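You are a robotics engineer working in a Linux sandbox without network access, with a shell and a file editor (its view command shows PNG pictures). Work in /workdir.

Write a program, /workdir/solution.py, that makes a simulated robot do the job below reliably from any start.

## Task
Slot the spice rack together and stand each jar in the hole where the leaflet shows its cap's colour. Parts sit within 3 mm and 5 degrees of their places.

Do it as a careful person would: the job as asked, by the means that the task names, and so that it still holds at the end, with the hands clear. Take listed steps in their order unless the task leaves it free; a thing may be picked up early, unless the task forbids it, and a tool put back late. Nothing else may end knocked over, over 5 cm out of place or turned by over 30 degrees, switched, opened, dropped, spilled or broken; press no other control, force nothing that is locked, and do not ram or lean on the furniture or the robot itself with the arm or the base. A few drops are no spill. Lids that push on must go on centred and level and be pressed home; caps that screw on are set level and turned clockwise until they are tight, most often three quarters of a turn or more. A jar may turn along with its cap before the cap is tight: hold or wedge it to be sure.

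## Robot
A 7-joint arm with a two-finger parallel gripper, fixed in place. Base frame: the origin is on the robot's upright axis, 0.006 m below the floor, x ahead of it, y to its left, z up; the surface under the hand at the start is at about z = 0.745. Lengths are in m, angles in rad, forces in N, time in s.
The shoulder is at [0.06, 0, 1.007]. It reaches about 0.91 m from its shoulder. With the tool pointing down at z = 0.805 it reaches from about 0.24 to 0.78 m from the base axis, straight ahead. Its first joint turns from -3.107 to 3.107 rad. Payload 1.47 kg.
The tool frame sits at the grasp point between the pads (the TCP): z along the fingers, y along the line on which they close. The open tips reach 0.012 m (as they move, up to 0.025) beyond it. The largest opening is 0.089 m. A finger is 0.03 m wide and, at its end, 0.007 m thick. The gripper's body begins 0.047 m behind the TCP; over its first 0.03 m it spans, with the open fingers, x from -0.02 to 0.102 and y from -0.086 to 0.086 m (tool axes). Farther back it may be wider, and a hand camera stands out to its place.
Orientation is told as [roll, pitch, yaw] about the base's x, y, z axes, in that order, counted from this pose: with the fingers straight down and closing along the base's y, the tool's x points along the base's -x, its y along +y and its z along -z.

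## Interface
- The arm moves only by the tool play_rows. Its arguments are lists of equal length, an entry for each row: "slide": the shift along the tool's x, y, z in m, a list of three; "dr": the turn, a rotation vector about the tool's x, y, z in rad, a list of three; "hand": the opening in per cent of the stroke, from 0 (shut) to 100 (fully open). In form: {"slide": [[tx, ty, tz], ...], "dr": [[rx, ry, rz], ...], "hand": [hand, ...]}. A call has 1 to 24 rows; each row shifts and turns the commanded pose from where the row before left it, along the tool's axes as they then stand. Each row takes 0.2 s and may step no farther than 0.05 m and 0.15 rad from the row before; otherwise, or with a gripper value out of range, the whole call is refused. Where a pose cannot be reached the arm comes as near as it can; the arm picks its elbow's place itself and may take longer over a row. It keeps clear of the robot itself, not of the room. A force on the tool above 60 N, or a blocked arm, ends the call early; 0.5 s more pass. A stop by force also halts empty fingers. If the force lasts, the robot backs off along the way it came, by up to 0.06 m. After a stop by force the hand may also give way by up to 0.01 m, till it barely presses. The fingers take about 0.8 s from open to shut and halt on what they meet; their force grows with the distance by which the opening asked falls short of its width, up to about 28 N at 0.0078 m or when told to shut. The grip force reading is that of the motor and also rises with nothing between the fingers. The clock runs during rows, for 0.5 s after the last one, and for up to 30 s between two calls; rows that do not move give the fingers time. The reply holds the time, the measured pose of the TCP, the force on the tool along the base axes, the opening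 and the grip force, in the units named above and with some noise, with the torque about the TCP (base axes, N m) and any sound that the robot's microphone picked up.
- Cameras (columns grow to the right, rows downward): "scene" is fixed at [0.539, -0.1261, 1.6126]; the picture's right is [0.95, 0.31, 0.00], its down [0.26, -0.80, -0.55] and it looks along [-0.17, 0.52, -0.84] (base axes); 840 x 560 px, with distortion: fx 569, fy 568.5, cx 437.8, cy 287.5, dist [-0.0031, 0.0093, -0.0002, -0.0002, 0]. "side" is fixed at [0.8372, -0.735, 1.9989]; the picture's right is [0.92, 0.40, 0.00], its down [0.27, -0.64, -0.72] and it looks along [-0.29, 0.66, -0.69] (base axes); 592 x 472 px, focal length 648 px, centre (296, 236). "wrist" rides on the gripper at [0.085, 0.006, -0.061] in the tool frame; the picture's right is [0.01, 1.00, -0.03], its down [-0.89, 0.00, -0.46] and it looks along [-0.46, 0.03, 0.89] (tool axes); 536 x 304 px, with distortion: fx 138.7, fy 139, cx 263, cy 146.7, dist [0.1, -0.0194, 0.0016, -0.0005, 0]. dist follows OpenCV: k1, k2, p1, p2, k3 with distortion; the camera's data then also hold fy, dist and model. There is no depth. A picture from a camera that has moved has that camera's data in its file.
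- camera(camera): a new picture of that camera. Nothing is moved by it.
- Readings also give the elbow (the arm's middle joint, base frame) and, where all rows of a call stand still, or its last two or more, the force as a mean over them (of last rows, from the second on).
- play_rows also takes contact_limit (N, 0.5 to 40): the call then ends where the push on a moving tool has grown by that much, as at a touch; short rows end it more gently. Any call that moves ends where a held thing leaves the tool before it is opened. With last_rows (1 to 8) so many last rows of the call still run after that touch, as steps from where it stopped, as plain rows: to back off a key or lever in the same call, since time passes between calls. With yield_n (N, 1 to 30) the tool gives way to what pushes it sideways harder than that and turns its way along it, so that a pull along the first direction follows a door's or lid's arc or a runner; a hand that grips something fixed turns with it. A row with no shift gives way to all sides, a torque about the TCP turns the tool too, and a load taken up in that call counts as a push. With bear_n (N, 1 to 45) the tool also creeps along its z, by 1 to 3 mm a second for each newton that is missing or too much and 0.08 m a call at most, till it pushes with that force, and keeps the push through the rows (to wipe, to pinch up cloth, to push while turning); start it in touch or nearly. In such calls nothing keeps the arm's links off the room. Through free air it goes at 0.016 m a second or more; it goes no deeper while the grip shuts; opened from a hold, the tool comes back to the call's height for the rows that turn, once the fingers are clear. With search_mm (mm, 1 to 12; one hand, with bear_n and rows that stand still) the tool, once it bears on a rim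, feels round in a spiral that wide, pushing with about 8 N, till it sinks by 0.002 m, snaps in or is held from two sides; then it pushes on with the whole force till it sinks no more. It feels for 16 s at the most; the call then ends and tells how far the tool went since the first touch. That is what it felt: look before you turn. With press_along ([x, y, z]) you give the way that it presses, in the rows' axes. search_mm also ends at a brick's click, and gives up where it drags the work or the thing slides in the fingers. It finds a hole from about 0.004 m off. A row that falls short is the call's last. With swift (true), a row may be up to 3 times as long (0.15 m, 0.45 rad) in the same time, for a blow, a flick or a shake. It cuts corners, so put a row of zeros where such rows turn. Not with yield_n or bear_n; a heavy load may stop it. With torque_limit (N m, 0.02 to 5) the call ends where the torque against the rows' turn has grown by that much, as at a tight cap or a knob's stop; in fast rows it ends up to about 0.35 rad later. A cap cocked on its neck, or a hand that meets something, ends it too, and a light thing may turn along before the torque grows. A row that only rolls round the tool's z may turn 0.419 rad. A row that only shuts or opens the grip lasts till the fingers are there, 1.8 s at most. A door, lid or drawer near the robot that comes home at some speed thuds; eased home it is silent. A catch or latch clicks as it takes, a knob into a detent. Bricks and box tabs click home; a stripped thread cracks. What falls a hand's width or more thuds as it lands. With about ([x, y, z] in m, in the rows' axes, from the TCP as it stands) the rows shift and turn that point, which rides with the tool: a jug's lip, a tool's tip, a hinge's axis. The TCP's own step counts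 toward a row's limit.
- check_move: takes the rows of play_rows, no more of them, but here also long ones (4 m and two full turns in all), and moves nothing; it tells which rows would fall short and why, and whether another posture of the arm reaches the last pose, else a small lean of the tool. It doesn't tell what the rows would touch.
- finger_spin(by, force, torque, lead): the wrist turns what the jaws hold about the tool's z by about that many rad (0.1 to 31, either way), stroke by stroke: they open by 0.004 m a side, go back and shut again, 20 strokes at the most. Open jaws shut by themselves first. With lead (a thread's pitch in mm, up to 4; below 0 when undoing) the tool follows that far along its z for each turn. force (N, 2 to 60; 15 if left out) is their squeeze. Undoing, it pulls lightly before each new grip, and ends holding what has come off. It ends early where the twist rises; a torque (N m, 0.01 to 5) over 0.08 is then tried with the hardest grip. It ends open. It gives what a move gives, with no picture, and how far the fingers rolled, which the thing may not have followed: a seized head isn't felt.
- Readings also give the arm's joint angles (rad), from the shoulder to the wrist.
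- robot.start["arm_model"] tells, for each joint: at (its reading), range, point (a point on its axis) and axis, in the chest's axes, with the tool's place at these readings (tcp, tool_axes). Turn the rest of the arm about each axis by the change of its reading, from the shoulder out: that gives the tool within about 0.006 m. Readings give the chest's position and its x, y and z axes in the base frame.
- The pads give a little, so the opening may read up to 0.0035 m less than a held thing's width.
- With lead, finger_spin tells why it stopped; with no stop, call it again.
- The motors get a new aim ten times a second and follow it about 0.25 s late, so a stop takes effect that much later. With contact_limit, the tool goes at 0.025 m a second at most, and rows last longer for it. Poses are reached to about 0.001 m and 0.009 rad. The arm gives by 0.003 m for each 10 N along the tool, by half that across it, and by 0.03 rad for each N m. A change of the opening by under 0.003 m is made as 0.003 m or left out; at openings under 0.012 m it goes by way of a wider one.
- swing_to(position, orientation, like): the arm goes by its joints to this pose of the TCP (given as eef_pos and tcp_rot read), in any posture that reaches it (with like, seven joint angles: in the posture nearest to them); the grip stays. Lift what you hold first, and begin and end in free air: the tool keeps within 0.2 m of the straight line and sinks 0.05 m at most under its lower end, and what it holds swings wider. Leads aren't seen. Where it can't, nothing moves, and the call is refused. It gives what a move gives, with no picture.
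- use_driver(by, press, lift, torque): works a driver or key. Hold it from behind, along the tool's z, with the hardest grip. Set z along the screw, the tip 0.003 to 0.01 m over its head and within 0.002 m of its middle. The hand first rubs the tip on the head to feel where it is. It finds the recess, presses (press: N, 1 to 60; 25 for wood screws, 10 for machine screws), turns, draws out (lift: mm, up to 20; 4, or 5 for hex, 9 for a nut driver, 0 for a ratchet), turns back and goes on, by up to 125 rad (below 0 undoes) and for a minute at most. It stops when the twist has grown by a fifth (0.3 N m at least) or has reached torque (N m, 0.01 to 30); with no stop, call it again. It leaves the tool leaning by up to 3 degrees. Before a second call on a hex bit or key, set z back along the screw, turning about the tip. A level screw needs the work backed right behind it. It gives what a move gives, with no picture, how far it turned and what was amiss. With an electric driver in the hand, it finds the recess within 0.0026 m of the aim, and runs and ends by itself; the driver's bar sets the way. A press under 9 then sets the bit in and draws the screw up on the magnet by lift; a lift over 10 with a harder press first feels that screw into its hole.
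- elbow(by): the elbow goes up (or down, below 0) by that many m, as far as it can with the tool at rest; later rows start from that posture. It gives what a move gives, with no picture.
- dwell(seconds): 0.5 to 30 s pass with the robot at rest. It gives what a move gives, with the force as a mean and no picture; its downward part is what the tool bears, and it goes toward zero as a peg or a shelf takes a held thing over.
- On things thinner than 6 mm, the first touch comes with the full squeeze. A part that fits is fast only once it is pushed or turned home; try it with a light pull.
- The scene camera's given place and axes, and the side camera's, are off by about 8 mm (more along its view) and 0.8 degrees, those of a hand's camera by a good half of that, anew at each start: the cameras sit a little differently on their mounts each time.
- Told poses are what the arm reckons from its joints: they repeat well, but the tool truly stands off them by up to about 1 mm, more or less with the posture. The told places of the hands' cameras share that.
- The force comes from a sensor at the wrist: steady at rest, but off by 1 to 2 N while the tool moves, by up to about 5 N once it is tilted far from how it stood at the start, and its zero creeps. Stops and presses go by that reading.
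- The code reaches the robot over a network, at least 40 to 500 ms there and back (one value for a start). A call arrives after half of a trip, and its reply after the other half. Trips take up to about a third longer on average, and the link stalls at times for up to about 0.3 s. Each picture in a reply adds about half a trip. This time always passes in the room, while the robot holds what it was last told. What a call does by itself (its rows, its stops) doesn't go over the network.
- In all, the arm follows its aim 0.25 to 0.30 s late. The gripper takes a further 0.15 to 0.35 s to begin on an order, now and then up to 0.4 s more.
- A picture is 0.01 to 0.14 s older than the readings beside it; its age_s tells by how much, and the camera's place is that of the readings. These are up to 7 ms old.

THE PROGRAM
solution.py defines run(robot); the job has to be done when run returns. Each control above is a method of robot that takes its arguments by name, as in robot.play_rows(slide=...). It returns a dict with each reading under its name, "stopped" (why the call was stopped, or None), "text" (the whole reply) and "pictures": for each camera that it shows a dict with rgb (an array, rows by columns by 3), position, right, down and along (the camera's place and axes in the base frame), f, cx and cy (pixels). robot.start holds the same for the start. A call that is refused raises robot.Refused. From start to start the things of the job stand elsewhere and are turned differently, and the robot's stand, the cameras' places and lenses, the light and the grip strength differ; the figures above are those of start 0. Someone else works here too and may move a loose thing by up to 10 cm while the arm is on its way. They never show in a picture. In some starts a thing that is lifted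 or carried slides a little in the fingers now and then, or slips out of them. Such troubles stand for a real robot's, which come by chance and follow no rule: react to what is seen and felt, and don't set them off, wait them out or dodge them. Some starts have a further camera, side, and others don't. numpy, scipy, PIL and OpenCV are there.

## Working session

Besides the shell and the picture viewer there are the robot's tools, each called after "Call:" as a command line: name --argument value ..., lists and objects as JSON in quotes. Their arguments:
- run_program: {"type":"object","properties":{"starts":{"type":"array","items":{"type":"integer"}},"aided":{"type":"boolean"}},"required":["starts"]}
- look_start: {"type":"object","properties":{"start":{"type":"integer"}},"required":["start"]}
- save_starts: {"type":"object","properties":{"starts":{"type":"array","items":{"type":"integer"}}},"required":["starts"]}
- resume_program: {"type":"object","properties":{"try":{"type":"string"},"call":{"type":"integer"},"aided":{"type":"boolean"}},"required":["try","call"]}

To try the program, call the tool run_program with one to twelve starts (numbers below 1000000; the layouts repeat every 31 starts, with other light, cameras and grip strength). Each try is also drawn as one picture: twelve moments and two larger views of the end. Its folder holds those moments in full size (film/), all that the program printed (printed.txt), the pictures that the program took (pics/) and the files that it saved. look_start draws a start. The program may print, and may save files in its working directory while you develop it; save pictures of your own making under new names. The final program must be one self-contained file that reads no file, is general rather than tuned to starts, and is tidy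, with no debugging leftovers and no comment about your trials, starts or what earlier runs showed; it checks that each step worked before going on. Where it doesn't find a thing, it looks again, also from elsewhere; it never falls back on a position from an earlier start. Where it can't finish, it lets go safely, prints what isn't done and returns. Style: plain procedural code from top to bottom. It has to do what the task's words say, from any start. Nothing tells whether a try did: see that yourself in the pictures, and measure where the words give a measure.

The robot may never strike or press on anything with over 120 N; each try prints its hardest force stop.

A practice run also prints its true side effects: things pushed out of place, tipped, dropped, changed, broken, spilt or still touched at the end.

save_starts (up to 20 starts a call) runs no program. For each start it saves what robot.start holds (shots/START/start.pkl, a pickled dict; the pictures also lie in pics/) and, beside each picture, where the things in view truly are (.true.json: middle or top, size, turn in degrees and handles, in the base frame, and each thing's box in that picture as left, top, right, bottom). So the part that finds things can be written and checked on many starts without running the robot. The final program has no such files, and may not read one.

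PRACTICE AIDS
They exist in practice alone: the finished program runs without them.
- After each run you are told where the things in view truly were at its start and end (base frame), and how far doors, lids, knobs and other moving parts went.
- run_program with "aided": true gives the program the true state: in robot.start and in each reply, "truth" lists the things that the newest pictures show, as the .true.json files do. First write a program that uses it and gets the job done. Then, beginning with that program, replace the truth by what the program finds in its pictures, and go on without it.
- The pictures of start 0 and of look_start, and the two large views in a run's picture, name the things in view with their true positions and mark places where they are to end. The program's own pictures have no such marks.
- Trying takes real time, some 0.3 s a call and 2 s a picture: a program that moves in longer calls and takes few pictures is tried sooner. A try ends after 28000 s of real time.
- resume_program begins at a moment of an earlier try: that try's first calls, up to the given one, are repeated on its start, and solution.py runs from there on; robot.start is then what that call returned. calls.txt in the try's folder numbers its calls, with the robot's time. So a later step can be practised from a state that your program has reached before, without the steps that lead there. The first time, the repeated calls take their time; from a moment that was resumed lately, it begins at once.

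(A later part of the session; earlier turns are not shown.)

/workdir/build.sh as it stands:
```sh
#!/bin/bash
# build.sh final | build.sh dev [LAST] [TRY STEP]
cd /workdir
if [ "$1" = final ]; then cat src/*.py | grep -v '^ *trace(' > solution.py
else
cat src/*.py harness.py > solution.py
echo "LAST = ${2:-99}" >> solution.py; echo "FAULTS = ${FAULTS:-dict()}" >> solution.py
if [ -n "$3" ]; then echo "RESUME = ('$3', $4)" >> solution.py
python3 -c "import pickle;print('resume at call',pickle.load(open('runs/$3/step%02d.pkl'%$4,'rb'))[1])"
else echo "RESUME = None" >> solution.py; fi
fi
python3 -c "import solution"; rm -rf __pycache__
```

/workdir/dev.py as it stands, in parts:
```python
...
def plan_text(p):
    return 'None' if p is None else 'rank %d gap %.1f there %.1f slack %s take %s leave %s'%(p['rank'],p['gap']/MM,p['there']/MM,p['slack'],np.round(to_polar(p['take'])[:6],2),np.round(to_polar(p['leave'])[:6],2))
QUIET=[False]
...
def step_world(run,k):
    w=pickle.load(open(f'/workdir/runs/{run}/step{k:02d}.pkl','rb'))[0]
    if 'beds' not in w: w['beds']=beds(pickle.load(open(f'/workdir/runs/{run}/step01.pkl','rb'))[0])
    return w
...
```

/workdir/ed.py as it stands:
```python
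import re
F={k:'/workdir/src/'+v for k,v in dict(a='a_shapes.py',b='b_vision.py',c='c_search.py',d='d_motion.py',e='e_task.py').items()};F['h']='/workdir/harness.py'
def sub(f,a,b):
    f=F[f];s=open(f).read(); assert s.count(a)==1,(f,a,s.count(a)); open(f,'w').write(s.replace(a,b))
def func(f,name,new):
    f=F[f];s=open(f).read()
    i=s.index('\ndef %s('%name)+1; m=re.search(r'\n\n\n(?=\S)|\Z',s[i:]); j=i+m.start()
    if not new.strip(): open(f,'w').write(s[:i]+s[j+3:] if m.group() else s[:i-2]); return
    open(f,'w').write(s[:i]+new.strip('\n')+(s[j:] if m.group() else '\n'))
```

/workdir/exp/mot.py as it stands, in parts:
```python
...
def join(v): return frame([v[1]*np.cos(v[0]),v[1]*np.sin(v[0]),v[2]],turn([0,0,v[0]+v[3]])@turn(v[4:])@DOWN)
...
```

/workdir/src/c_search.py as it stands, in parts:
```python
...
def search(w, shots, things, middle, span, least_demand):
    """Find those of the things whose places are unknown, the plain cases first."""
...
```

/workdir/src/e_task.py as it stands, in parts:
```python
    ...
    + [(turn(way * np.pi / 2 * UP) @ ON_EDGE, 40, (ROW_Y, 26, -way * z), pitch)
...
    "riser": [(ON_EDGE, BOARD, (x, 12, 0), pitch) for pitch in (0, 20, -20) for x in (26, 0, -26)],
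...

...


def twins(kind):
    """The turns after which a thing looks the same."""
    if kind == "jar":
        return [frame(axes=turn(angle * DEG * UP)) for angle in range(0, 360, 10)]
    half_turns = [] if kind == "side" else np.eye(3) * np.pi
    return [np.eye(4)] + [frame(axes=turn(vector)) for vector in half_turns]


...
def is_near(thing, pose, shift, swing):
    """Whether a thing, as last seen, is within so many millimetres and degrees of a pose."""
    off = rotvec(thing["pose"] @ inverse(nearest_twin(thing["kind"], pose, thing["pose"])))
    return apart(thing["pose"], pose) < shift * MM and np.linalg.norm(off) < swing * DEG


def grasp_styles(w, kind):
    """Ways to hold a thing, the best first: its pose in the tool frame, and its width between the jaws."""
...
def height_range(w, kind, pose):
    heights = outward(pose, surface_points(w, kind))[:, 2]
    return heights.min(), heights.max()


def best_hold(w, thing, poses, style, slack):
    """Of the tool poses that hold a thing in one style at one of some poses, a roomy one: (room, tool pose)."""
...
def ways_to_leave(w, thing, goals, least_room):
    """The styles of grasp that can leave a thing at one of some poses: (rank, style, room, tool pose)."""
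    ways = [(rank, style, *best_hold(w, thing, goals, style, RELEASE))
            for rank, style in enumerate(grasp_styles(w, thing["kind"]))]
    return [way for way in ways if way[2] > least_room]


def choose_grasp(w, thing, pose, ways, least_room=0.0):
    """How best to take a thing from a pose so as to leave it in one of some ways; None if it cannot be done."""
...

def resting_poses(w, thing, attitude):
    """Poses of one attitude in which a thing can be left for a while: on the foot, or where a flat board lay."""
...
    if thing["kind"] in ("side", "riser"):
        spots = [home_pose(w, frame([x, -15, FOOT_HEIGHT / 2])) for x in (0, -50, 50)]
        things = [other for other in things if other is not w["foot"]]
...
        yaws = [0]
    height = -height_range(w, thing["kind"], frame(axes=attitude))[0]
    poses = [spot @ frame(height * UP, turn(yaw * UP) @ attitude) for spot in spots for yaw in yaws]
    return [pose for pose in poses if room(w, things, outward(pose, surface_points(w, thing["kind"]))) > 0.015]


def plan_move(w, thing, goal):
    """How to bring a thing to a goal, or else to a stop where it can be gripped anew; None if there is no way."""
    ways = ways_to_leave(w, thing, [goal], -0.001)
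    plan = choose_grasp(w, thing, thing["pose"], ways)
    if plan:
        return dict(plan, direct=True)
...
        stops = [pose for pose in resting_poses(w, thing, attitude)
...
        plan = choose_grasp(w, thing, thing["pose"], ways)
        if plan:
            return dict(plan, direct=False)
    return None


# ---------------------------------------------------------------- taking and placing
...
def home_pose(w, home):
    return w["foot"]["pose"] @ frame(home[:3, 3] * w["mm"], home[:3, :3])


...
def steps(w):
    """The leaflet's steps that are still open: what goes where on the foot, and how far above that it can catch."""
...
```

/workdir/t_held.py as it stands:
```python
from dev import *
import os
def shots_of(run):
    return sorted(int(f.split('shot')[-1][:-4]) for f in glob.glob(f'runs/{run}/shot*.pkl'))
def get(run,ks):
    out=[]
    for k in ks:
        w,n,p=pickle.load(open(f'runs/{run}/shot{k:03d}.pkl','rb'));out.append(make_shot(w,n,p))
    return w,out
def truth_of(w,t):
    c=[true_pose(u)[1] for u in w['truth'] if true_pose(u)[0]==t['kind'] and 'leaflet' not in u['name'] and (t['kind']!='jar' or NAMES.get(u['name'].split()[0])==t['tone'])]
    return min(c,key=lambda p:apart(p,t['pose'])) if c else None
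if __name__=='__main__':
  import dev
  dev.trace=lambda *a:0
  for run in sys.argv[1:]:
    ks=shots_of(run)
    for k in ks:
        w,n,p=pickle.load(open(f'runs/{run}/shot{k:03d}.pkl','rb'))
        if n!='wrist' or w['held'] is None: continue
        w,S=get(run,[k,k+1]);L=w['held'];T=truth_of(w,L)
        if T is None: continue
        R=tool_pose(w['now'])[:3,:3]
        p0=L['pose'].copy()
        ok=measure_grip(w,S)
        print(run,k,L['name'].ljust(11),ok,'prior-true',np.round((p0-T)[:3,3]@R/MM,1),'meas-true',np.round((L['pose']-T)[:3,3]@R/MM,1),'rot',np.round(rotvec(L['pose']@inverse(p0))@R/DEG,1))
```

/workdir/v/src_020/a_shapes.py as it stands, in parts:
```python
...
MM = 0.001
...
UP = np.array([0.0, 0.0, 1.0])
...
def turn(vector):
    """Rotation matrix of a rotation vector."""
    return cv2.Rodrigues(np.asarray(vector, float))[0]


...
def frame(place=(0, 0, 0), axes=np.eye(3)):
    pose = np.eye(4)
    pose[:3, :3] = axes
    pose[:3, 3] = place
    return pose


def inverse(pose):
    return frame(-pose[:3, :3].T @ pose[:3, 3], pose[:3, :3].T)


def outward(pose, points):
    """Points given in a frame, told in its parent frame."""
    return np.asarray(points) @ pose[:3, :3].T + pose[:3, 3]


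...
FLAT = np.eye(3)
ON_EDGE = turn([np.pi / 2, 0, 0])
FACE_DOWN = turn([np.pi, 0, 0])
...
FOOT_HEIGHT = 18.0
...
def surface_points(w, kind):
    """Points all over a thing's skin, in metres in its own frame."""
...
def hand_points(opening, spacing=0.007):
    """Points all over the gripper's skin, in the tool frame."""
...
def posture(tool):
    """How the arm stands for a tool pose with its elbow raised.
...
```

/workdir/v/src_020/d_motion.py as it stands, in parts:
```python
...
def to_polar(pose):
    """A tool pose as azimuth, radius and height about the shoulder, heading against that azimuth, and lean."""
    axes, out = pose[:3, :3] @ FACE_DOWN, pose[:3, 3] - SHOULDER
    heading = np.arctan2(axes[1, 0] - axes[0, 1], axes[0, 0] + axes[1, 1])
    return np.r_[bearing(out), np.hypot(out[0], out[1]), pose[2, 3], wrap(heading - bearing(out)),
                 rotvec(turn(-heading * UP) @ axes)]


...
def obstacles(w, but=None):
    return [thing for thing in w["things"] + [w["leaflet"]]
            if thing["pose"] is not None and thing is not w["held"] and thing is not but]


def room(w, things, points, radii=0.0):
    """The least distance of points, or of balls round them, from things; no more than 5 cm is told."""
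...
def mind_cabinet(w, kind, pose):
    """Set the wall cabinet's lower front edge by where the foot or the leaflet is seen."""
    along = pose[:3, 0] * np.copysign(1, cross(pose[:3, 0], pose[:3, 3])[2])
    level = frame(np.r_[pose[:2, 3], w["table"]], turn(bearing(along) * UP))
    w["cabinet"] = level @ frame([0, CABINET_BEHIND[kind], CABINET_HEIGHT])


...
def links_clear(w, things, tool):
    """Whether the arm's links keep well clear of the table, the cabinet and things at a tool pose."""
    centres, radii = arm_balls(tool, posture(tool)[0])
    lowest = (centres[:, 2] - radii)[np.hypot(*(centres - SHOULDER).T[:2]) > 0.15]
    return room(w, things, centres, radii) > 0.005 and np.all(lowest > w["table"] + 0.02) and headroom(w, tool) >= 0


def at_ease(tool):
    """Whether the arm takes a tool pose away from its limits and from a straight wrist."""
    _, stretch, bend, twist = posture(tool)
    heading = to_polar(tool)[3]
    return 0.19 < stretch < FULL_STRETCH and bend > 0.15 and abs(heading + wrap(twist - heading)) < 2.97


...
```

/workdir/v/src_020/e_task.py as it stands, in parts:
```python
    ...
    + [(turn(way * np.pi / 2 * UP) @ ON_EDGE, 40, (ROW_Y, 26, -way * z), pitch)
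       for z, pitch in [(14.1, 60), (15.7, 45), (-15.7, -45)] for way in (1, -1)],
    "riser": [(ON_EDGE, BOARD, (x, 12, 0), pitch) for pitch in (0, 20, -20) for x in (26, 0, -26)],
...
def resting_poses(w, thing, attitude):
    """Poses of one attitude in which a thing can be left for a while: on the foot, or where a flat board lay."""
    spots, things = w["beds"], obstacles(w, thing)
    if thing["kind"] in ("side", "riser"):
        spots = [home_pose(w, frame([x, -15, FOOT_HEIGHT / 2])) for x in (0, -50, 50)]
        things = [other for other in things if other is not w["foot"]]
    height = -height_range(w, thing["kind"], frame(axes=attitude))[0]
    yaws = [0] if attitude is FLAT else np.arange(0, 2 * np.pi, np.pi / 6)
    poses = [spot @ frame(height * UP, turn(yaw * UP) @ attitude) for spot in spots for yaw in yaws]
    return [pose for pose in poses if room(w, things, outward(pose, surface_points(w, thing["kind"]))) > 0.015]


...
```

```bash
cd /workdir && cat > /tmp/e.py <<'EOF'
import sys; sys.path.insert(0,'/workdir')
from ed import *
sub('e','''       for z, pitch in [(14.1, 60), (15.7, 45), (-15.7, -45)] for way in (1, -1)],''',
'''       for z, pitch in [(14.1, 60), (15.7, 45), (-15.7, -45), (7.7, 90), (-7.7, -90)] for way in (1, -1)],''')
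func('e','resting_poses','''
def resting_poses(w, thing, attitude):
    """Poses of one attitude in which a thing can be left for a while: on the foot, or where a flat board lay."""
    spots, things, yaws = w["beds"], obstacles(w, thing), np.arange(12) * np.pi / 6
    if thing["kind"] in ("side", "riser"):
        spots = [home_pose(w, frame([x, -15, FOOT_HEIGHT / 2])) for x in (0, -50, 50)]
        things = [other for other in things if other is not w["foot"]]
    elif attitude is FLAT:
        yaws = [0]
    height = -height_range(w, thing["kind"], frame(axes=attitude))[0]
    poses = [spot @ frame(height * UP, turn(yaw * UP) @ attitude) for spot in spots for yaw in yaws]
    return [pose for pose in poses if room(w, things, outward(pose, surface_points(w, thing["kind"]))) > 0.015]
''')
func('e','plan_move','''
def plan_move(w, thing, goal):
    """How to bring a thing to a goal, or else to a stop where it can be gripped anew; None if there is no way."""
    ways = ways_to_leave(w, thing, [goal], -0.001)
    plan = choose_grasp(w, thing, thing["pose"], ways)
    if plan:
        return dict(plan, direct=True)
    for attitude in STOPS[thing["kind"]]:
        stops = [pose for pose in resting_poses(w, thing, attitude)
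                 if not is_near(thing, pose, 20, 20) and choose_grasp(w, thing, pose, ways, 0.0015)]
        ways += ways_to_leave(w, thing, stops, 0.003)
        plan = choose_grasp(w, thing, thing["pose"], ways)
        if plan:
            return dict(plan, direct=False)
    return None
''')
sub('e','''

def twins(kind):''','''
# The attitudes in which a thing may be put down on its way, to be gripped anew.
STOPS = {"side": [FLAT, FACE_DOWN, ON_EDGE], "riser": [ON_EDGE], "shelf": [FLAT], "holder": [FLAT],
         "jar": [FLAT, ON_EDGE]}


def twins(kind):''')
EOF
python3 /tmp/e.py; cat > t_q.py <<'EOF'
from t_held import *
R='019_start36';ims=[]
ks=[k for k in shots_of(R) if 71<k<=84]
w,S=get(R,ks);QUIET[0]=True
spot=np.r_[w['spot'][:2],w['table']]
search(w,S,[t for t in w['things'] if t['pose'] is None],spot,0.2,1)
St=steps(w)
w['things'][1]['pose']=home_pose(w,St[0][1]);t=w['things'][2]
for i in range(3):
    t0=time.time();p=plan_move(w,t,home_pose(w,St[1][1]));print(t['pose'][:3,3],t['pose'][2,:3],p and p['direct'],plan_text(p),time.time()-t0)
    if not p or p['direct']: break
    t['pose']=p['leave']@p['grip']
rng=np.random.default_rng(0)
for run in ('013_start1','013_start10','013_start7','013_start15'):
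  w=step_world(run,1);mind_cabinet(w,'leaflet',w['leaflet']['pose']);out=[]
  t=w['things'][1];p0=t['pose'];St=steps(w)
  for k in range(30):
    t['pose']=frame(np.r_[p0[:2,3]+rng.normal(0,0.05,2),w['table']+0.0112],turn(rng.uniform(0,6.3)*UP)@[FLAT,FACE_DOWN][k%2])
    if room(w,obstacles(w,t),outward(t['pose'],surface_points(w,'side')))<0.003 or len(out)>5: continue
    s=''
    for i in range(3):
        p=plan_move(w,t,home_pose(w,St[0][1]));s+='-' if not p else '%d%s'%(p['rank'],'' if p['direct'] else 'S')
        if not p or p['direct']: break
        t['pose']=p['leave']@p['grip']
    out.append(s)
  print(run,out)
EOF
time python3 t_q.py
```

```text
[0.477 0.37  0.751] [ 0.078 -0.214  0.974] None None 5.663048267364502
013_start1 ['-', '-', '-', '-', '-', '-']
013_start10 ['-', '-', '-', '-', '-', '-']
013_start7 ['-', '-', '-', '-', '-', '-']
013_start15 ['-', '-', '-', '-', '-', '-']
real	0m12.606s
user	0m12.606s
sys	0m0.220s
```

```bash
cd /workdir && cat > t_q2.py <<'EOF'
from t_held import *
w=step_world('013_start1',1);mind_cabinet(w,'leaflet',w['leaflet']['pose']);QUIET[0]=True
t=w['things'][1];St=steps(w)
ways=ways_to_leave(w,t,[home_pose(w,St[0][1])],-0.001)
print([(r,round(float(g/MM),1)) for r,s,g,l in ways])
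print([(r,round(float(g/MM),1)) for r,s,g,l in ways_to_leave(w,t,[home_pose(w,St[1][1])],-0.001)])
for r,st in list(enumerate(grasp_styles(w,'side')))[12:18]:
  for k in (0,1):
    tool=home_pose(w,St[k][1])@inverse(st[0]);things=obstacles(w,t)
    hand=np.vstack([hand_points(st[1]),hand_points(st[1]+0.008)]);P=outward(tool,hand)
    print(r,to_polar(tool)[:6],at_ease(tool),links_clear(w,things,tool),[(u.get('name'),round(room(w,[u],P)/MM,1)) for u in things if room(w,[u],P)<0.005],np.round(posture(tool)[1:],2))
for att in (FLAT,FACE_DOWN):
  for p in resting_poses(w,t,att)[:12:2]:
    print([(r,round(float(best_hold(w,t,[p],st,0.008)[0]/MM),1)) for r,st in list(enumerate(grasp_styles(w,'side')))[12:] if best_hold(w,t,[p],st,0.008)[0]>-1])
EOF
python3 t_q2.py
```

```text
[]
[]
12 [ 1.262  0.667  0.824 -2.096  0.    -1.048] False True [] [ 0.74  0.65 -2.28]
12 [ 0.912  0.586  0.824 -1.746  0.    -1.048] True True [] [ 0.6   0.65 -2.34]
13 [ 1.193  0.643  0.824  1.115 -0.    -1.046] True True [] [0.53 0.23 2.28]
13 [ 0.825  0.579  0.824  1.483 -0.    -1.046] True True [('pink jar', np.float64(-8.6))] [0.54 0.51 2.36]
14 [ 1.261  0.667  0.827 -2.095  0.    -0.786] False True [] [ 0.7   0.79 -2.28]
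14 [ 0.911  0.586  0.827 -1.745  0.    -0.786] True True [] [ 0.57  0.75 -2.29]
15 [ 1.194  0.643  0.827  1.114 -0.    -0.785] True True [] [0.53 0.39 2.04]
15 [ 0.826  0.579  0.827  1.481 -0.    -0.785] True True [('pink jar', np.float64(-6.0))] [0.53 0.6  2.23]
16 [ 1.194  0.643  0.827 -2.028  0.     0.785] True True [] [ 0.53  0.39 -1.11]
16 [ 0.826  0.579  0.827 -1.66   0.     0.785] True True [('pink jar', np.float64(-6.0))] [ 0.53  0.6  -0.91]
17 [ 1.261  0.667  0.827  1.046 -0.     0.786] False True [] [0.7  0.79 0.86]
17 [ 0.911  0.586  0.827  1.396 -0.     0.786] True True [] [0.57 0.75 0.85]
[(12, -3.7), (13, -3.4), (14, -22.1), (17, -2.9), (18, 0.5), (19, -0.4), (20, 0.5), (21, 0.4)]
[(12, -3.8), (13, -3.7), (14, -22.1), (15, -22.1), (16, -2.8), (17, -0.8), (19, -3.5), (20, 0.4)]
[(12, -3.7), (13, -3.4), (14, -22.1), (17, -2.9), (18, 0.5), (19, -0.4), (20, 0.5), (21, 0.4)]
[(12, -1.4), (13, -3.4), (18, 0.5), (19, 0.4), (20, 0.5), (21, 0.4)]
[(12, -3.8), (13, -3.7), (14, -22.1), (15, -22.1), (16, -2.8), (17, -0.8), (19, -3.5), (20, 0.4)]
```

```bash
cd /workdir && sed -n 1,135p src/e_task.py; python3 t_q2.py | head -3; OMP_NUM_THREADS=1 python3 t_sim.py 013_start14
```

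```text
# ---------------------------------------------------------------- choosing a grasp

AMPLE = 0.005
RELEASE = 0.005

# The ways to pinch each thing, the best first: its attitude before the hand, its width between the jaws, the place
# in its own frame, and the fingers' pitch. The last of each are for a thing that has fallen over.
BY_THE_EDGES = [(FLAT, 54, (x, 0, z), pitch) for z, pitch in [(2, 0), (2, 15), (7.7, 0)] for x in (26, 0, -26, 45, -45)]
GRASPS = {
    "side": [(turn(yaw * UP) @ ON_EDGE, BOARD, place, pitch)
             for place, pitches in [((27, 20, 0), (0, 20, -20, 35)), ((-25, -18, 0), (0, 15))]
             for pitch in pitches for yaw in (0, np.pi)]
    + [(turn(way * np.pi / 2 * UP) @ ON_EDGE, 40, (ROW_Y, 26, -way * z), pitch)
       for z, pitch in [(14.1, 60), (15.7, 45), (-15.7, -45), (7.7, 90), (-7.7, -90)] for way in (1, -1)],
    "riser": [(ON_EDGE, BOARD, (x, 12, 0), pitch) for pitch in (0, 20, -20) for x in (26, 0, -26)],
    "shelf": BY_THE_EDGES,
    "holder": BY_THE_EDGES,
    "jar": [(FLAT, 2 * CAP_RADIUS, (x, 0, z), pitch) for x, z, pitch in [
        (0, 18, 0), (0, 36, 0), (0, 39, 0), (0, 31, 20), (0, 31, -20), (0, 31, 35), (0, 31, 45), (4, 15, -45),
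        (4, 15, -30), (-2, 15, 65), (0, 31, 55), (0, 0, -90), (0, 0, 90), (2, 0, -65), (-2, 0, 115)]],
}

# The attitudes in which a thing may be put down on its way, to be gripped anew.
STOPS = {"side": [FLAT, FACE_DOWN, ON_EDGE], "riser": [ON_EDGE], "shelf": [FLAT], "holder": [FLAT],
         "jar": [FLAT, ON_EDGE]}


def twins(kind):
    """The turns after which a thing looks the same."""
    if kind == "jar":
        return [frame(axes=turn(angle * DEG * UP)) for angle in range(0, 360, 10)]
    half_turns = [] if kind == "side" else np.eye(3) * np.pi
    return [np.eye(4)] + [frame(axes=turn(vector)) for vector in half_turns]


def nearest_twin(kind, pose, like):
    """The pose, turned without changing its looks so as to lie as nearly like another as it can."""
    if kind == "jar":
        axes = pose[:3, :3].T @ like[:3, :3]
        return pose @ frame(axes=turn(np.arctan2(axes[1, 0] - axes[0, 1], axes[0, 0] + axes[1, 1]) * UP))
    return max((pose @ twin for twin in twins(kind)), key=lambda twin: np.sum(twin[:3, :3] * like[:3, :3]))


def is_near(thing, pose, shift, swing):
    """Whether a thing, as last seen, is within so many millimetres and degrees of a pose."""
    off = rotvec(thing["pose"] @ inverse(nearest_twin(thing["kind"], pose, thing["pose"])))
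    return apart(thing["pose"], pose) < shift * MM and np.linalg.norm(off) < swing * DEG


def grasp_styles(w, kind):
    """Ways to hold a thing, the best first: its pose in the tool frame, and its width between the jaws."""
    styles = []
    for attitude, width, place, pitch in GRASPS[kind]:
        pinch = frame((tip_reach(width * w["mm"]) - 0.01) * UP, facing(0, pitch * DEG).T @ attitude)
        styles.append((pinch @ frame(-w["mm"] * np.array(place)), width * w["mm"]))
    return styles


def height_range(w, kind, pose):
    heights = outward(pose, surface_points(w, kind))[:, 2]
    return heights.min(), heights.max()


def best_hold(w, thing, poses, style, slack):
    """Of the tool poses that hold a thing in one style at one of some poses, a roomy one: (room, tool pose)."""
    grip, width = style
    things, hand = obstacles(w, thing), np.vstack([hand_points(width), hand_points(min(width + slack, WIDEST))])
    best = (-1.0, None)
    for pose in poses:
        floor = min(height_range(w, thing["kind"], pose)[0], w["table"] + TRAY * w["mm"])
        for tool in sorted(pose @ twins(thing["kind"]) @ inverse(grip), key=lambda tool: -tool[:2, 0] @ tool[:2, 3]):
            cost = 0.0002 * wrap(bearing(tool[:, 0]) - bearing(tool[:, 3])) ** 2 + 0.01 * abs(tool[2, 1])
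            if tool[2, 2] > 0 or abs(tool[2, 1]) > 0.4 or best[0] > 0.012 - cost:
                continue
            if all(at_ease(at) and links_clear(w, things, at) for at in (tool, shifted(tool, 0.1 * UP))):
                points = outward(tool, hand)
                gap = min(room(w, things, points), room(w, things, points + 0.02 * UP),
                          3 * (points[:, 2].min() - floor), 0.012)
                best = max(best, (gap - cost, tool), key=lambda hold: hold[0])
        if best[0] > AMPLE:
            break
    return best


def ways_to_leave(w, thing, goals, least_room):
    """The styles of grasp that can leave a thing at one of some poses: (rank, style, room, tool pose)."""
    ways = [(rank, style, *best_hold(w, thing, goals, style, RELEASE))
            for rank, style in enumerate(grasp_styles(w, thing["kind"]))]
    return [way for way in ways if way[2] > least_room]


def choose_grasp(w, thing, pose, ways, least_room=0.0):
    """How best to take a thing from a pose so as to leave it in one of some ways; None if it cannot be done."""
    best, best_worth = None, -1.0
    for rank, style, gap_there, leave in ways:
        for slack in (0.02, 0.008):
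            cost = 0.0004 * rank + 0.002 * thing["tried"].count(rank) - 0.02 * slack
            if min(1.5 * gap_there, AMPLE) - cost > best_worth:
                gap, take = best_hold(w, thing, [pose], style, slack)
                worth = min(gap, 1.5 * gap_there, AMPLE) - cost
                if gap > least_room and worth > best_worth:
                    best = dict(thing=thing, rank=rank, grip=style[0], width=style[1], slack=slack, take=take, leave=leave)
                    best_worth = worth
                    trace("note", best, gap=gap, there=gap_there)
    return best


def resting_poses(w, thing, attitude):
    """Poses of one attitude in which a thing can be left for a while: on the foot, or where a flat board lay."""
    spots, things, yaws = w["beds"], obstacles(w, thing), np.arange(12) * np.pi / 6
    if thing["kind"] in ("side", "riser"):
        spots = [home_pose(w, frame([x, -15, FOOT_HEIGHT / 2])) for x in (0, -50, 50)]
        things = [other for other in things if other is not w["foot"]]
    elif attitude is FLAT:
        yaws = [0]
    height = -height_range(w, thing["kind"], frame(axes=attitude))[0]
    poses = [spot @ frame(height * UP, turn(yaw * UP) @ attitude) for spot in spots for yaw in yaws]
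    return [pose for pose in poses if room(w, things, outward(pose, surface_points(w, thing["kind"]))) > 0.015]


def plan_move(w, thing, goal):
    """How to bring a thing to a goal, or else to a stop where it can be gripped anew; None if there is no way."""
    ways = ways_to_leave(w, thing, [goal], -0.001)
    plan = choose_grasp(w, thing, thing["pose"], ways)
    if plan:
        return dict(plan, direct=True)
    for attitude in STOPS[thing["kind"]]:
        stops = [pose for pose in resting_poses(w, thing, attitude)
                 if not is_near(thing, pose, 20, 20) and choose_grasp(w, thing, pose, ways, 0.0015)]
        ways += ways_to_leave(w, thing, stops, 0.003)
        plan = choose_grasp(w, thing, thing["pose"], ways)
        if plan:
            return dict(plan, direct=False)
[]
[]
12 [ 1.262  0.667  0.824 -2.096  0.    -1.048] False True [] [ 0.74  0.65 -2.28]
013_start14 0 0 0 0 0(7/1) 0 0 0 0 0 0 0 2 2 2 2 head 0 bend 0.45 25s []
```

```bash
cd /workdir && python3 -c "
from t_held import *
print([t['kind'] for t in step_world('013_start1',1)['things'][:7]])" && sed -i "s/  t=w\['things'\]\[1\];p0/  t=[u for u in w['things'] if u['kind']=='side'][0];p0/" t_q.py && time OMP_NUM_THREADS=1 python3 t_q.py
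```

```text
['foot', 'holder', 'holder', 'riser', 'side', 'side', 'shelf']
[0.477 0.37  0.751] [ 0.078 -0.214  0.974] None None 6.009791851043701
013_start1 ['13']
013_start10 ['18S0']
013_start7 ['12S0', '-', '13', '13', '-', '-']
013_start15 ['13']
real	0m44.817s
user	0m44.722s
sys	0m0.064s
```

```bash
cd /workdir && cat > t_q2.py <<'EOF'
from t_held import *
QUIET[0]=True
rng=np.random.default_rng(0)
for run in ('013_start1','013_start10','013_start7','013_start15','013_start4','013_start9'):
  w=step_world(run,1);mind_cabinet(w,'leaflet',w['leaflet']['pose']);out=[]
  t=[u for u in w['things'] if u['kind']=='side'][0];p0=t['pose'];St=steps(w)
  ways=ways_to_leave(w,t,[home_pose(w,St[0][1]),home_pose(w,St[1][1])],-0.001)
  for k in range(300):
    t['pose']=frame(np.r_[p0[:2,3]+rng.normal(0,0.05,2),w['table']+rng.choice([0.0112,0.0255])],turn(rng.uniform(0,6.3)*UP)@[FLAT,FACE_DOWN][k%2])
    if room(w,obstacles(w,t),outward(t['pose'],surface_points(w,'side')))<0.0 or len(out)>19: continue
    p=choose_grasp(w,t,t['pose'],ways)
    any_=[r for r,st in enumerate(grasp_styles(w,'side')) if best_hold(w,t,[t['pose']],st,0.008)[0]>0]
    out.append('D' if p else 's' if any_ else '-')
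  print(run,''.join(out))
EOF
OMP_NUM_THREADS=1 python3 t_q2.py
```

```text
013_start1 -ss-Ds--D-D--DDs-DDs
013_start10 --s-DDsD-sD-DD-DDD--
013_start7 sDs-D-DD-D--D-----ss
013_start15 ----D-D--s----------
013_start4 DDDD-sDDDDDD-s-D-sD-
013_start9 Dssss-D---D--ss---s-
```

```bash
cd /workdir && cat > /tmp/e.py <<'EOF'
import sys; sys.path.insert(0,'/workdir')
from ed import *
sub('e','''STOPS = {"side": [FLAT, FACE_DOWN, ON_EDGE], "riser": [ON_EDGE], "shelf": [FLAT], "holder": [FLAT],
         "jar": [FLAT, ON_EDGE]}''','''STOPS = {"side": [ON_EDGE], "riser": [ON_EDGE], "shelf": [FLAT], "holder": [FLAT], "jar": [FLAT, ON_EDGE]}''')
sub('e','''    spots, things, yaws = w["beds"], obstacles(w, thing), np.arange(12) * np.pi / 6
''','''    spots, things = w["beds"], obstacles(w, thing)
''')
sub('e','''    elif attitude is FLAT:
        yaws = [0]
''','''    yaws = [0] if attitude is FLAT else np.arange(12) * np.pi / 6
''')
EOF
python3 /tmp/e.py; FAULTS="dict(side=0.6,tilt=7)" ./build.sh dev 3
```

```text
(no output)
```

Call:
run_program --starts '[37,38,40,41]' --aided true

```text
start 37: the program ran to its end; ended at 721 s after 282 calls; force stops 0; side effects: rack side was dropped, not set down; picture: runs/020_start37/film.png
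truly, at the start (base frame, m): spice rack foot middle [0.371, 0.527, 0.752], turned -49.0 degrees; stepped side middle [0.138, 0.53, 0.801], turned 134.0 degrees; jar holder middle [0.513, 0.301, 0.761], turned -133.0 degrees; stepped side middle [0.238, 0.628, 0.801], turned 134.0 degrees; jar holder middle [0.15, 0.62, 0.761], turned 44.0 degrees; riser board middle [0.463, 0.347, 0.779], turned -132.0 degrees; step shelf middle [0.095, 0.678, 0.761], turned 43.0 degrees; basil jar middle [0.326, 0.211, 0.761], turned -44.0 degrees; chilli jar middle [0.407, 0.159, 0.783], turned -98.0 degrees; cumin jar middle [0.579, 0.499, 0.783], turned 90.0 degrees; sumac jar middle [0.223, 0.388, 0.79], turned 71.0 degrees; ginger jar middle [0.282, 0.428, 0.79], turned -17.0 degrees; paprika jar middle [0.689, 0.41, 0.783], turned -88.0 degrees; garlic jar middle [0.173, 0.436, 0.79], turned -149.0 degrees; salt jar middle [0.246, 0.474, 0.79], turned -19.0 degrees; turmeric jar middle [0.362, 0.318, 0.79], turned -13.0 degrees
truly, at the end (base frame, m): spice rack foot middle [0.372, 0.528, 0.752], turned -49.0 degrees; stepped side middle [0.297, 0.614, 0.799], turned -49.0 degrees; jar holder middle [0.513, 0.301, 0.761], turned -133.0 degrees; stepped side middle [0.216, 0.629, 0.766], turned 134.0 degrees; jar holder middle [0.15, 0.62, 0.761], turned 44.0 degrees; riser board middle [0.463, 0.347, 0.779], turned -132.0 degrees; step shelf middle [0.095, 0.678, 0.761], turned 43.0 degrees; basil jar middle [0.326, 0.211, 0.761], turned -44.0 degrees; chilli jar middle [0.407, 0.159, 0.783], turned -98.0 degrees; cumin jar middle [0.579, 0.499, 0.783], turned 90.0 degrees; sumac jar middle [0.223, 0.388, 0.79], turned 71.0 degrees; ginger jar middle [0.282, 0.428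, 0.79], turned -17.0 degrees; paprika jar middle [0.689, 0.41, 0.783], turned -88.0 degrees; garlic jar middle [0.173, 0.436, 0.79], turned -149.0 degrees; salt jar middle [0.246, 0.474, 0.79], turned -19.0 degrees; turmeric jar middle [0.362, 0.318, 0.79], turned -13.0 degrees
Looking again: injected drop.
Looking again: there is no way to take hold of the side.
Looking again: there is no way to take hold of the side.
Looking again: there is no way to take hold of the side.
Looking again: there is no way to take hold of the side.
Looking again: there is no way to take hold of the side.
Looking again: there is no way to take hold of the side.
Looking again: there is no way to take hold of the side.
Looking again: there is no way to take hold of the side.
Looking again: there is no way to take hold of the side.
Looking again: there is no way to take hold of the side.
Looking again: there is no way to take hold of the side.
Looking again: there is no way to take hold of the side.
Looking again: there is no way to take hold of the side.
Looking again: there is no way to take hold of the side.
Not done: side, riser, shelf, holder, holder, green jar, orange jar, brown jar, purple jar, teal jar, red jar, pink jar, blue jar, yellow jar, black jar.

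start 38: the program ran to its end; ended at 285 s after 110 calls; force stops 0; side effects: none; picture: runs/020_start38/film.png
truly, at the start (base frame, m): spice rack foot middle [0.262, 0.476, 0.752], turned -33.0 degrees; stepped side middle [-0.011, 0.481, 0.802], turned 138.0 degrees; jar holder middle [-0.055, 0.623, 0.761], turned -131.0 degrees; stepped side middle [0.101, 0.591, 0.802], turned 141.0 degrees; jar holder middle [0.005, 0.572, 0.761], turned -134.0 degrees; riser board middle [0.203, 0.365, 0.78], turned 137.0 degrees; step shelf middle [0.16, 0.32, 0.761], turned -45.0 degrees; sumac jar middle [0.482, 0.401, 0.792], turned -114.0 degrees; chilli jar middle [0.274, 0.139, 0.784], turned -169.0 degrees; cumin jar middle [0.369, 0.576, 0.784], turned -162.0 degrees; garlic jar middle [0.345, 0.244, 0.792], turned -147.0 degrees; ginger jar middle [0.371, 0.3, 0.792], turned 155.0 degrees; paprika jar middle [0.593, 0.496, 0.784], turned -31.0 degrees; salt jar middle [0.422, 0.362, 0.792], turned 113.0 degrees; pepper jar middle [0.439, 0.256, 0.792], turned -71.0 degrees; basil jar middle [0.333, 0.113, 0.784], turned -50.0 degrees
truly, at the end (base frame, m): spice rack foot middle [0.261, 0.477, 0.752], turned -33.0 degrees; stepped side middle [0.36, 0.413, 0.8], turned -33.0 degrees; jar holder middle [-0.055, 0.623, 0.761], turned -131.0 degrees; stepped side middle [0.163, 0.541, 0.8], turned -33.0 degrees; jar holder middle [0.005, 0.572, 0.761], turned -134.0 degrees; riser board middle [0.27, 0.489, 0.779], turned 147.0 degrees; step shelf middle [0.16, 0.32, 0.761], turned -45.0 degrees; sumac jar middle [0.482, 0.401, 0.792], turned -114.0 degrees; chilli jar middle [0.274, 0.139, 0.784], turned -169.0 degrees;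 cumin jar middle [0.369, 0.576, 0.784], turned -162.0 degrees; garlic jar middle [0.345, 0.244, 0.792], turned -147.0 degrees; ginger jar middle [0.371, 0.3, 0.792], turned 155.0 degrees; paprika jar middle [0.593, 0.496, 0.784], turned -31.0 degrees; salt jar middle [0.422, 0.362, 0.792], turned 113.0 degrees; pepper jar middle [0.439, 0.256, 0.792], turned -71.0 degrees; basil jar middle [0.333, 0.113, 0.784], turned -50.0 degrees
CRASH SystemError('last step')

start 40: the program ran to its end; ended at 298 s after 135 calls; force stops 0; side effects: none; picture: runs/020_start40/film.png
truly, at the start (base frame, m): spice rack foot middle [0.28, 0.551, 0.752], turned -46.0 degrees; stepped side middle [-0.004, 0.564, 0.804], turned 135.0 degrees; jar holder middle [-0.051, 0.717, 0.762], turned 55.0 degrees; stepped side middle [0.084, 0.671, 0.804], turned 136.0 degrees; jar holder middle [0.006, 0.66, 0.762], turned 53.0 degrees; riser board middle [0.17, 0.436, 0.782], turned 140.0 degrees; step shelf middle [0.124, 0.382, 0.762], turned -35.0 degrees; salt jar middle [0.41, 0.296, 0.793], turned 60.0 degrees; chilli jar middle [0.377, 0.356, 0.793], turned 121.0 degrees; cumin jar middle [0.367, 0.684, 0.785], turned 12.0 degrees; pepper jar middle [0.445, 0.538, 0.785], turned -159.0 degrees; ginger jar middle [0.362, 0.269, 0.793], turned 113.0 degrees; paprika jar middle [0.62, 0.498, 0.785], turned -169.0 degrees; sumac jar middle [0.232, 0.23, 0.785], turned -16.0 degrees; basil jar middle [0.523, 0.311, 0.785], turned 92.0 degrees; garlic jar middle [0.324, 0.199, 0.793], turned 3.0 degrees
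truly, at the end (base frame, m): spice rack foot middle [0.28, 0.553, 0.752], turned -46.0 degrees; stepped side middle [0.362, 0.467, 0.802], turned -46.0 degrees; jar holder middle [-0.051, 0.718, 0.762], turned 55.0 degrees; stepped side middle [0.197, 0.639, 0.802], turned -46.0 degrees; jar holder middle [0.006, 0.661, 0.762], turned 53.0 degrees; riser board middle [0.291, 0.564, 0.78], turned 134.0 degrees; step shelf middle [0.124, 0.382, 0.762], turned -35.0 degrees; salt jar middle [0.41, 0.296, 0.793], turned 60.0 degrees; chilli jar middle [0.377, 0.356, 0.793], turned 121.0 degrees; cumin jar middle [0.367, 0.684, 0.785], turned 12.0 degrees; pepper jar middle [0.445, 0.538, 0.785], turned -159.0 degrees; ginger jar middle [0.362, 0.269, 0.793], turned 113.0 degrees; paprika jar middle [0.62, 0.498, 0.785], turned -169.0 degrees; sumac jar middle [0.232, 0.23, 0.785], turned -16.0 degrees; basil jar middle [0.523, 0.311, 0.785], turned 92.0 degrees; garlic jar middle [0.324, 0.199, 0.793], turned 3.0 degrees
Looking again: injected drop.
CRASH SystemError('last step')

start 41: the program ran to its end; ended at 302 s after 145 calls; force stops 0; side effects: none; picture: runs/020_start41/film.png
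truly, at the start (base frame, m): spice rack foot middle [0.414, 0.425, 0.758], turned -50.0 degrees; stepped side middle [0.163, 0.45, 0.811], turned 133.0 degrees; jar holder middle [0.262, 0.281, 0.768], turned 132.0 degrees; stepped side middle [0.273, 0.553, 0.811], turned 133.0 degrees; jar holder middle [0.175, 0.544, 0.768], turned -139.0 degrees; riser board middle [0.324, 0.331, 0.788], turned 128.0 degrees; step shelf middle [0.115, 0.611, 0.768], turned -138.0 degrees; sumac jar middle [0.71, 0.293, 0.768], turned -57.0 degrees; chilli jar middle [0.512, 0.053, 0.792], turned 82.0 degrees; cumin jar middle [0.492, 0.541, 0.792], turned 96.0 degrees; garlic jar middle [0.476, 0.136, 0.799], turned 35.0 degrees; ginger jar middle [0.496, 0.245, 0.799], turned 162.0 degrees; paprika jar middle [0.754, 0.416, 0.792], turned -144.0 degrees; salt jar middle [0.515, 0.173, 0.799], turned 12.0 degrees; pepper jar middle [0.558, 0.48, 0.792], turned 96.0 degrees; basil jar middle [0.603, 0.143, 0.792], turned -113.0 degrees
truly, at the end (base frame, m): spice rack foot middle [0.417, 0.428, 0.758], turned -50.0 degrees; stepped side middle [0.496, 0.334, 0.809], turned -50.0 degrees; jar holder middle [0.262, 0.28, 0.768], turned 132.0 degrees; stepped side middle [0.337, 0.522, 0.809], turned -49.0 degrees; jar holder middle [0.175, 0.544, 0.768], turned -139.0 degrees; riser board middle [0.429, 0.438, 0.786], turned 130.0 degrees; step shelf middle [0.115, 0.611, 0.768], turned -138.0 degrees; sumac jar middle [0.71, 0.293, 0.768], turned -57.0 degrees; chilli jar middle [0.512, 0.053, 0.792], turned 82.0 degrees; cumin jar middle [0.492, 0.541, 0.792], turned 96.0 degrees; garlic jar middle [0.476, 0.136, 0.799], turned 35.0 degrees; ginger jar middle [0.496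, 0.245, 0.799], turned 162.0 degrees; paprika jar middle [0.754, 0.416, 0.792], turned -144.0 degrees; salt jar middle [0.515, 0.173, 0.799], turned 12.0 degrees; pepper jar middle [0.558, 0.48, 0.792], turned 96.0 degrees; basil jar middle [0.603, 0.143, 0.792], turned -113.0 degrees
CRASH SystemError('last step')
```

```bash
cd /workdir && python3 summ.py 020 3 | cut -c1-200; grep -h "peck\|too high\|down\|sits\|STEP\|nosag" runs/020_start41/trace.txt runs/020_start40/trace.txt | cut -c1-150; grep "match side" runs/020_start37/trace.txt | tail -8
```

```text
020_start37 scale 0.93 worst 429.8 orange jar of 15 tilt 90 pecks [0, 0, 0] ['[282] END real 639 cpu 88']
   s1 [37] INJECT drop side 0.086 [-15.639   0.676]
   s2 [81] SETBACK there is no way to take hold of the side
   s2 [92] SETBACK there is no way to take hold of the side
020_start38 scale 0.96 worst 423.4 red jar of 15 tilt 0 pecks [0, 0, 0] ['[110] END real 348 cpu 47']
   s3 [110] CRASH Traceback (most recent call last):
   s3     if _D['step'] > LAST: raise SystemError('last step')
   s3 SystemError: last step
020_start40 scale 0.98 worst 436.8 red jar of 15 tilt 0 pecks [0, 0, 0] ['[135] END real 367 cpu 51']
   s1 [37] INJECT drop side 0.064 [ 3.41  -3.216]
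   s3 [135] CRASH Traceback (most recent call last):
   s3     if _D['step'] > LAST: raise SystemError('last step')
020_start41 scale 1.01 worst 449.7 orange jar of 15 tilt 90 pecks [2, 0, 10] ['[145] END real 406 cpu 60']
   s3 [145] CRASH Traceback (most recent call last):
   s3     if _D['step'] > LAST: raise SystemError('last step')
   s3 SystemError: last step
[31] STEP 1 side real 149 cpu 55 sim 80 [1.304, 0.382, 0.047, 1.534, -0.016, 0.97, -0.01]
[49] peck False [[-1.2, -3.5, 12.3], [-0.8, -3.2, 20.9]] [0.1, -0.1, -0.2] [0.02, 0.02, 0.0]
[51] peck False [[-1.2, -2.5, 12.0], [-0.8, -2.2, 20.6]] [0.4, -0.2, -0.1] [0.02, 0.03, 0.0]
[53] peck True [[-0.0, -2.8, 7.4], [0.2, -2.5, 16.0]] [-0.1, 0.4, 0.1] [0.03, 0.06, -0.01]
[55] peck True [[0.7, 1.6, 4.2], [1.2, 1.7, 6.7]] [0.0, -0.3, 0.0] [0.03, -0.02, 0.0]
[56] down [0.7 0.6 1. ] [-0.1, -0.1, 0.6] [0.0, 0.02, 0.01]
[63] sits side [-0.3  0.8  0. ] [-0.2  0.3  0.4]
[63] STEP 2 side real 226 cpu 56 sim 162 [0.604, 0.264, 0.082, 1.822, -0.024, 0.96, -0.005]
[81] peck True [[-0.2, -3.3, 6.6], [-0.0, -3.0, 15.9]] [0.0, -0.2, -0.3] [0.0, -0.03, 0.01]
[83] peck True [[-0.7, 0.8, 4.0], [-0.2, 0.8, 6.8]] [0.5, -0.5, -0.3] [-0.01, -0.01, 0.05]
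[84] down [0.5 1.2 1.3] [0.3, -0.2, 0.7] [0.06, 0.03, 0.03]
[91] sits side [-0.2  1.3  0.1] [-0.1  0.1  0.2]
[91] STEP 3 riser real 286 cpu 58 sim 211 [0.382, 0.279, 0.328, 1.817, -0.106, 0.967, 0.058]
[108] peck False [[2.9, -1.1, 10.3], [2.7, -0.2, 19.6]] [-0.1, -0.1, -1.0] [0.04, -0.03, -0.01]
[110] peck False [[3.5, -1.4, 9.8], [3.3, -0.5, 19.5]] [0.0, -0.3, -0.5] [0.03, -0.03, 0.0]
[112] peck False [[3.2, -0.5, 9.8], [3.0, -0.0, 19.5]] [0.1, -0.4, -0.7] [-0.01, 0.0, -0.01]
[114] peck False [[3.7, -2.1, 9.5], [3.5, -1.7, 19.2]] [0.5, -0.4, 0.0] [0.02, -0.04, -0.03]
[116] peck False [[3.2, 0.2, 9.8], [3.0, 1.1, 19.3]] [0.2, -0.2, -1.1] [0.03, 0.03, 0.0]
[118] peck False [[3.1, -2.7, 9.3], [2.8, -1.8, 19.0]] [0.5, -0.4, -0.5] [0.06, -0.03, 0.04]
[120] peck False [[3.3, 0.7, 9.3], [3.1, 1.2, 19.0]] [0.5, -0.5, -0.4] [0.01, 0.07, -0.01]
[122] peck False [[2.9, -2.7, 9.3], [2.6, -1.8, 18.8]] [0.1, -0.3, -0.9] [0.05, 0.01, 0.0]
[124] peck False [[2.9, 1.6, 8.7], [2.7, 2.1, 18.6]] [0.0, -0.3, 0.2] [-0.03, -0.04, -0.01]
[132] peck False [[2.9, -0.7, 6.7], [2.7, -0.7, 16.9]] [-0.1, -0.6, -0.6] [0.01, 0.07, -0.04]
[134] peck True [[3.3, -0.9, 6.7], [3.0, -0.2, 16.7]] [-0.1, -0.5, -0.5] [0.05, 0.02, -0.01]
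[136] peck True [[-0.9, -1.1, 4.0], [-0.9, -0.9, 8.0]] [0.4, -0.6, -0.8] [0.01, 0.0, 0.01]
[137] down [-0.4  1.1  5. ] [0.4, -0.3, -0.2] [0.09, 0.09, 0.0]
[138] down [-0.6  0.1  3.9] [0.9, -0.6, 0.8] [0.14, 0.11, -0.02]
[145] sits riser [-0.1 -0.6 -0.1] [-0.   0.2 -0. ]
[28] STEP 1 side real 138 cpu 44 sim 76 [1.637, 0.805, -0.098, 0.866, 0.08, 1.225, -0.031]
[70] peck True [[-0.1, 3.1, 6.9], [0.3, 2.8, 15.5]] [0.0, -0.4, -0.6] [0.06, 0.0, 0.0]
[72] peck True [[-0.1, -0.2, 3.2], [0.3, -0.3, 6.5]] [0.0, -0.6, -0.5] [0.06, -0.02, 0.0]
[73] down [ 0.1  0.4 -0.2] [0.1, -0.6, 0.6] [0.09, 0.03, 0.0]
[81] sits side [-0.   0.6  0.1] [-0.1  0.2 -0.1]
[81] STEP 2 side real 253 cpu 48 sim 203 [1.058, 0.337, -0.033, 1.738, 0.014, 0.965, -0.007]
[99] peck True [[-0.1, -3.7, 6.0], [-0.6, -3.3, 15.3]] [0.2, -0.7, -0.3] [0.1, 0.01, -0.02]
[101] peck True [[0.0, 0.6, 3.1], [-0.5, 0.6, 6.2]] [0.4, -0.2, -0.4] [0.04, 0.06, -0.01]
[102] down [0.3 0.8 0. ] [0.6, -0.3, 0.3] [0.03, 0.07, -0.02]
[109] sits side [ 0.4  1.1 -0.1] [-0.2  0.6  0.3]
[109] STEP 3 riser real 313 cpu 50 sim 253 [0.859, 0.347, 0.192, 1.726, -0.079, 0.984, 0.054]
[125] peck True [[3.8, 0.0, 5.4], [3.6, -0.7, 14.8]] [0.2, -0.1, -0.4] [0.04, 0.05, 0.0]
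[127] peck True [[-0.0, -0.2, 3.1], [-0.1, -0.9, 6.5]] [0.1, -0.2, -0.8] [0.04, 0.03, -0.01]
[128] down [ 0.2  0.2 -0.8] [0.3, -0.3, 0.3] [0.1, 0.12, -0.01]
[135] sits riser [ 0.1 -0.3 -0.8] [ 0.7  0.2 -0.1]
[54] match side 3 1 [0.21 0.21 0.19 0.  ]
[54] match side 4 1 [0.21 0.21 0.2  0.19 0.  ]
[54] match side 4 1 [0.33 0.28 0.24 0.23 0.  ]
[54] match side 5 1 [0.74 0.35 0.28 0.19 0.15 0.  ]
[54] match side 5 1 [0.33 0.27 0.25 0.22 0.16 0.  ]
[54] match side 6 3 [0.22 0.21 0.21 0.19 0.17 0.16]
[54] match side 5 4 [0.25 0.23 0.21 0.2  0.19 0.  ]
[54] match side 5 1 [0.51 0.27 0.2  0.19 0.17 0.  ]
```

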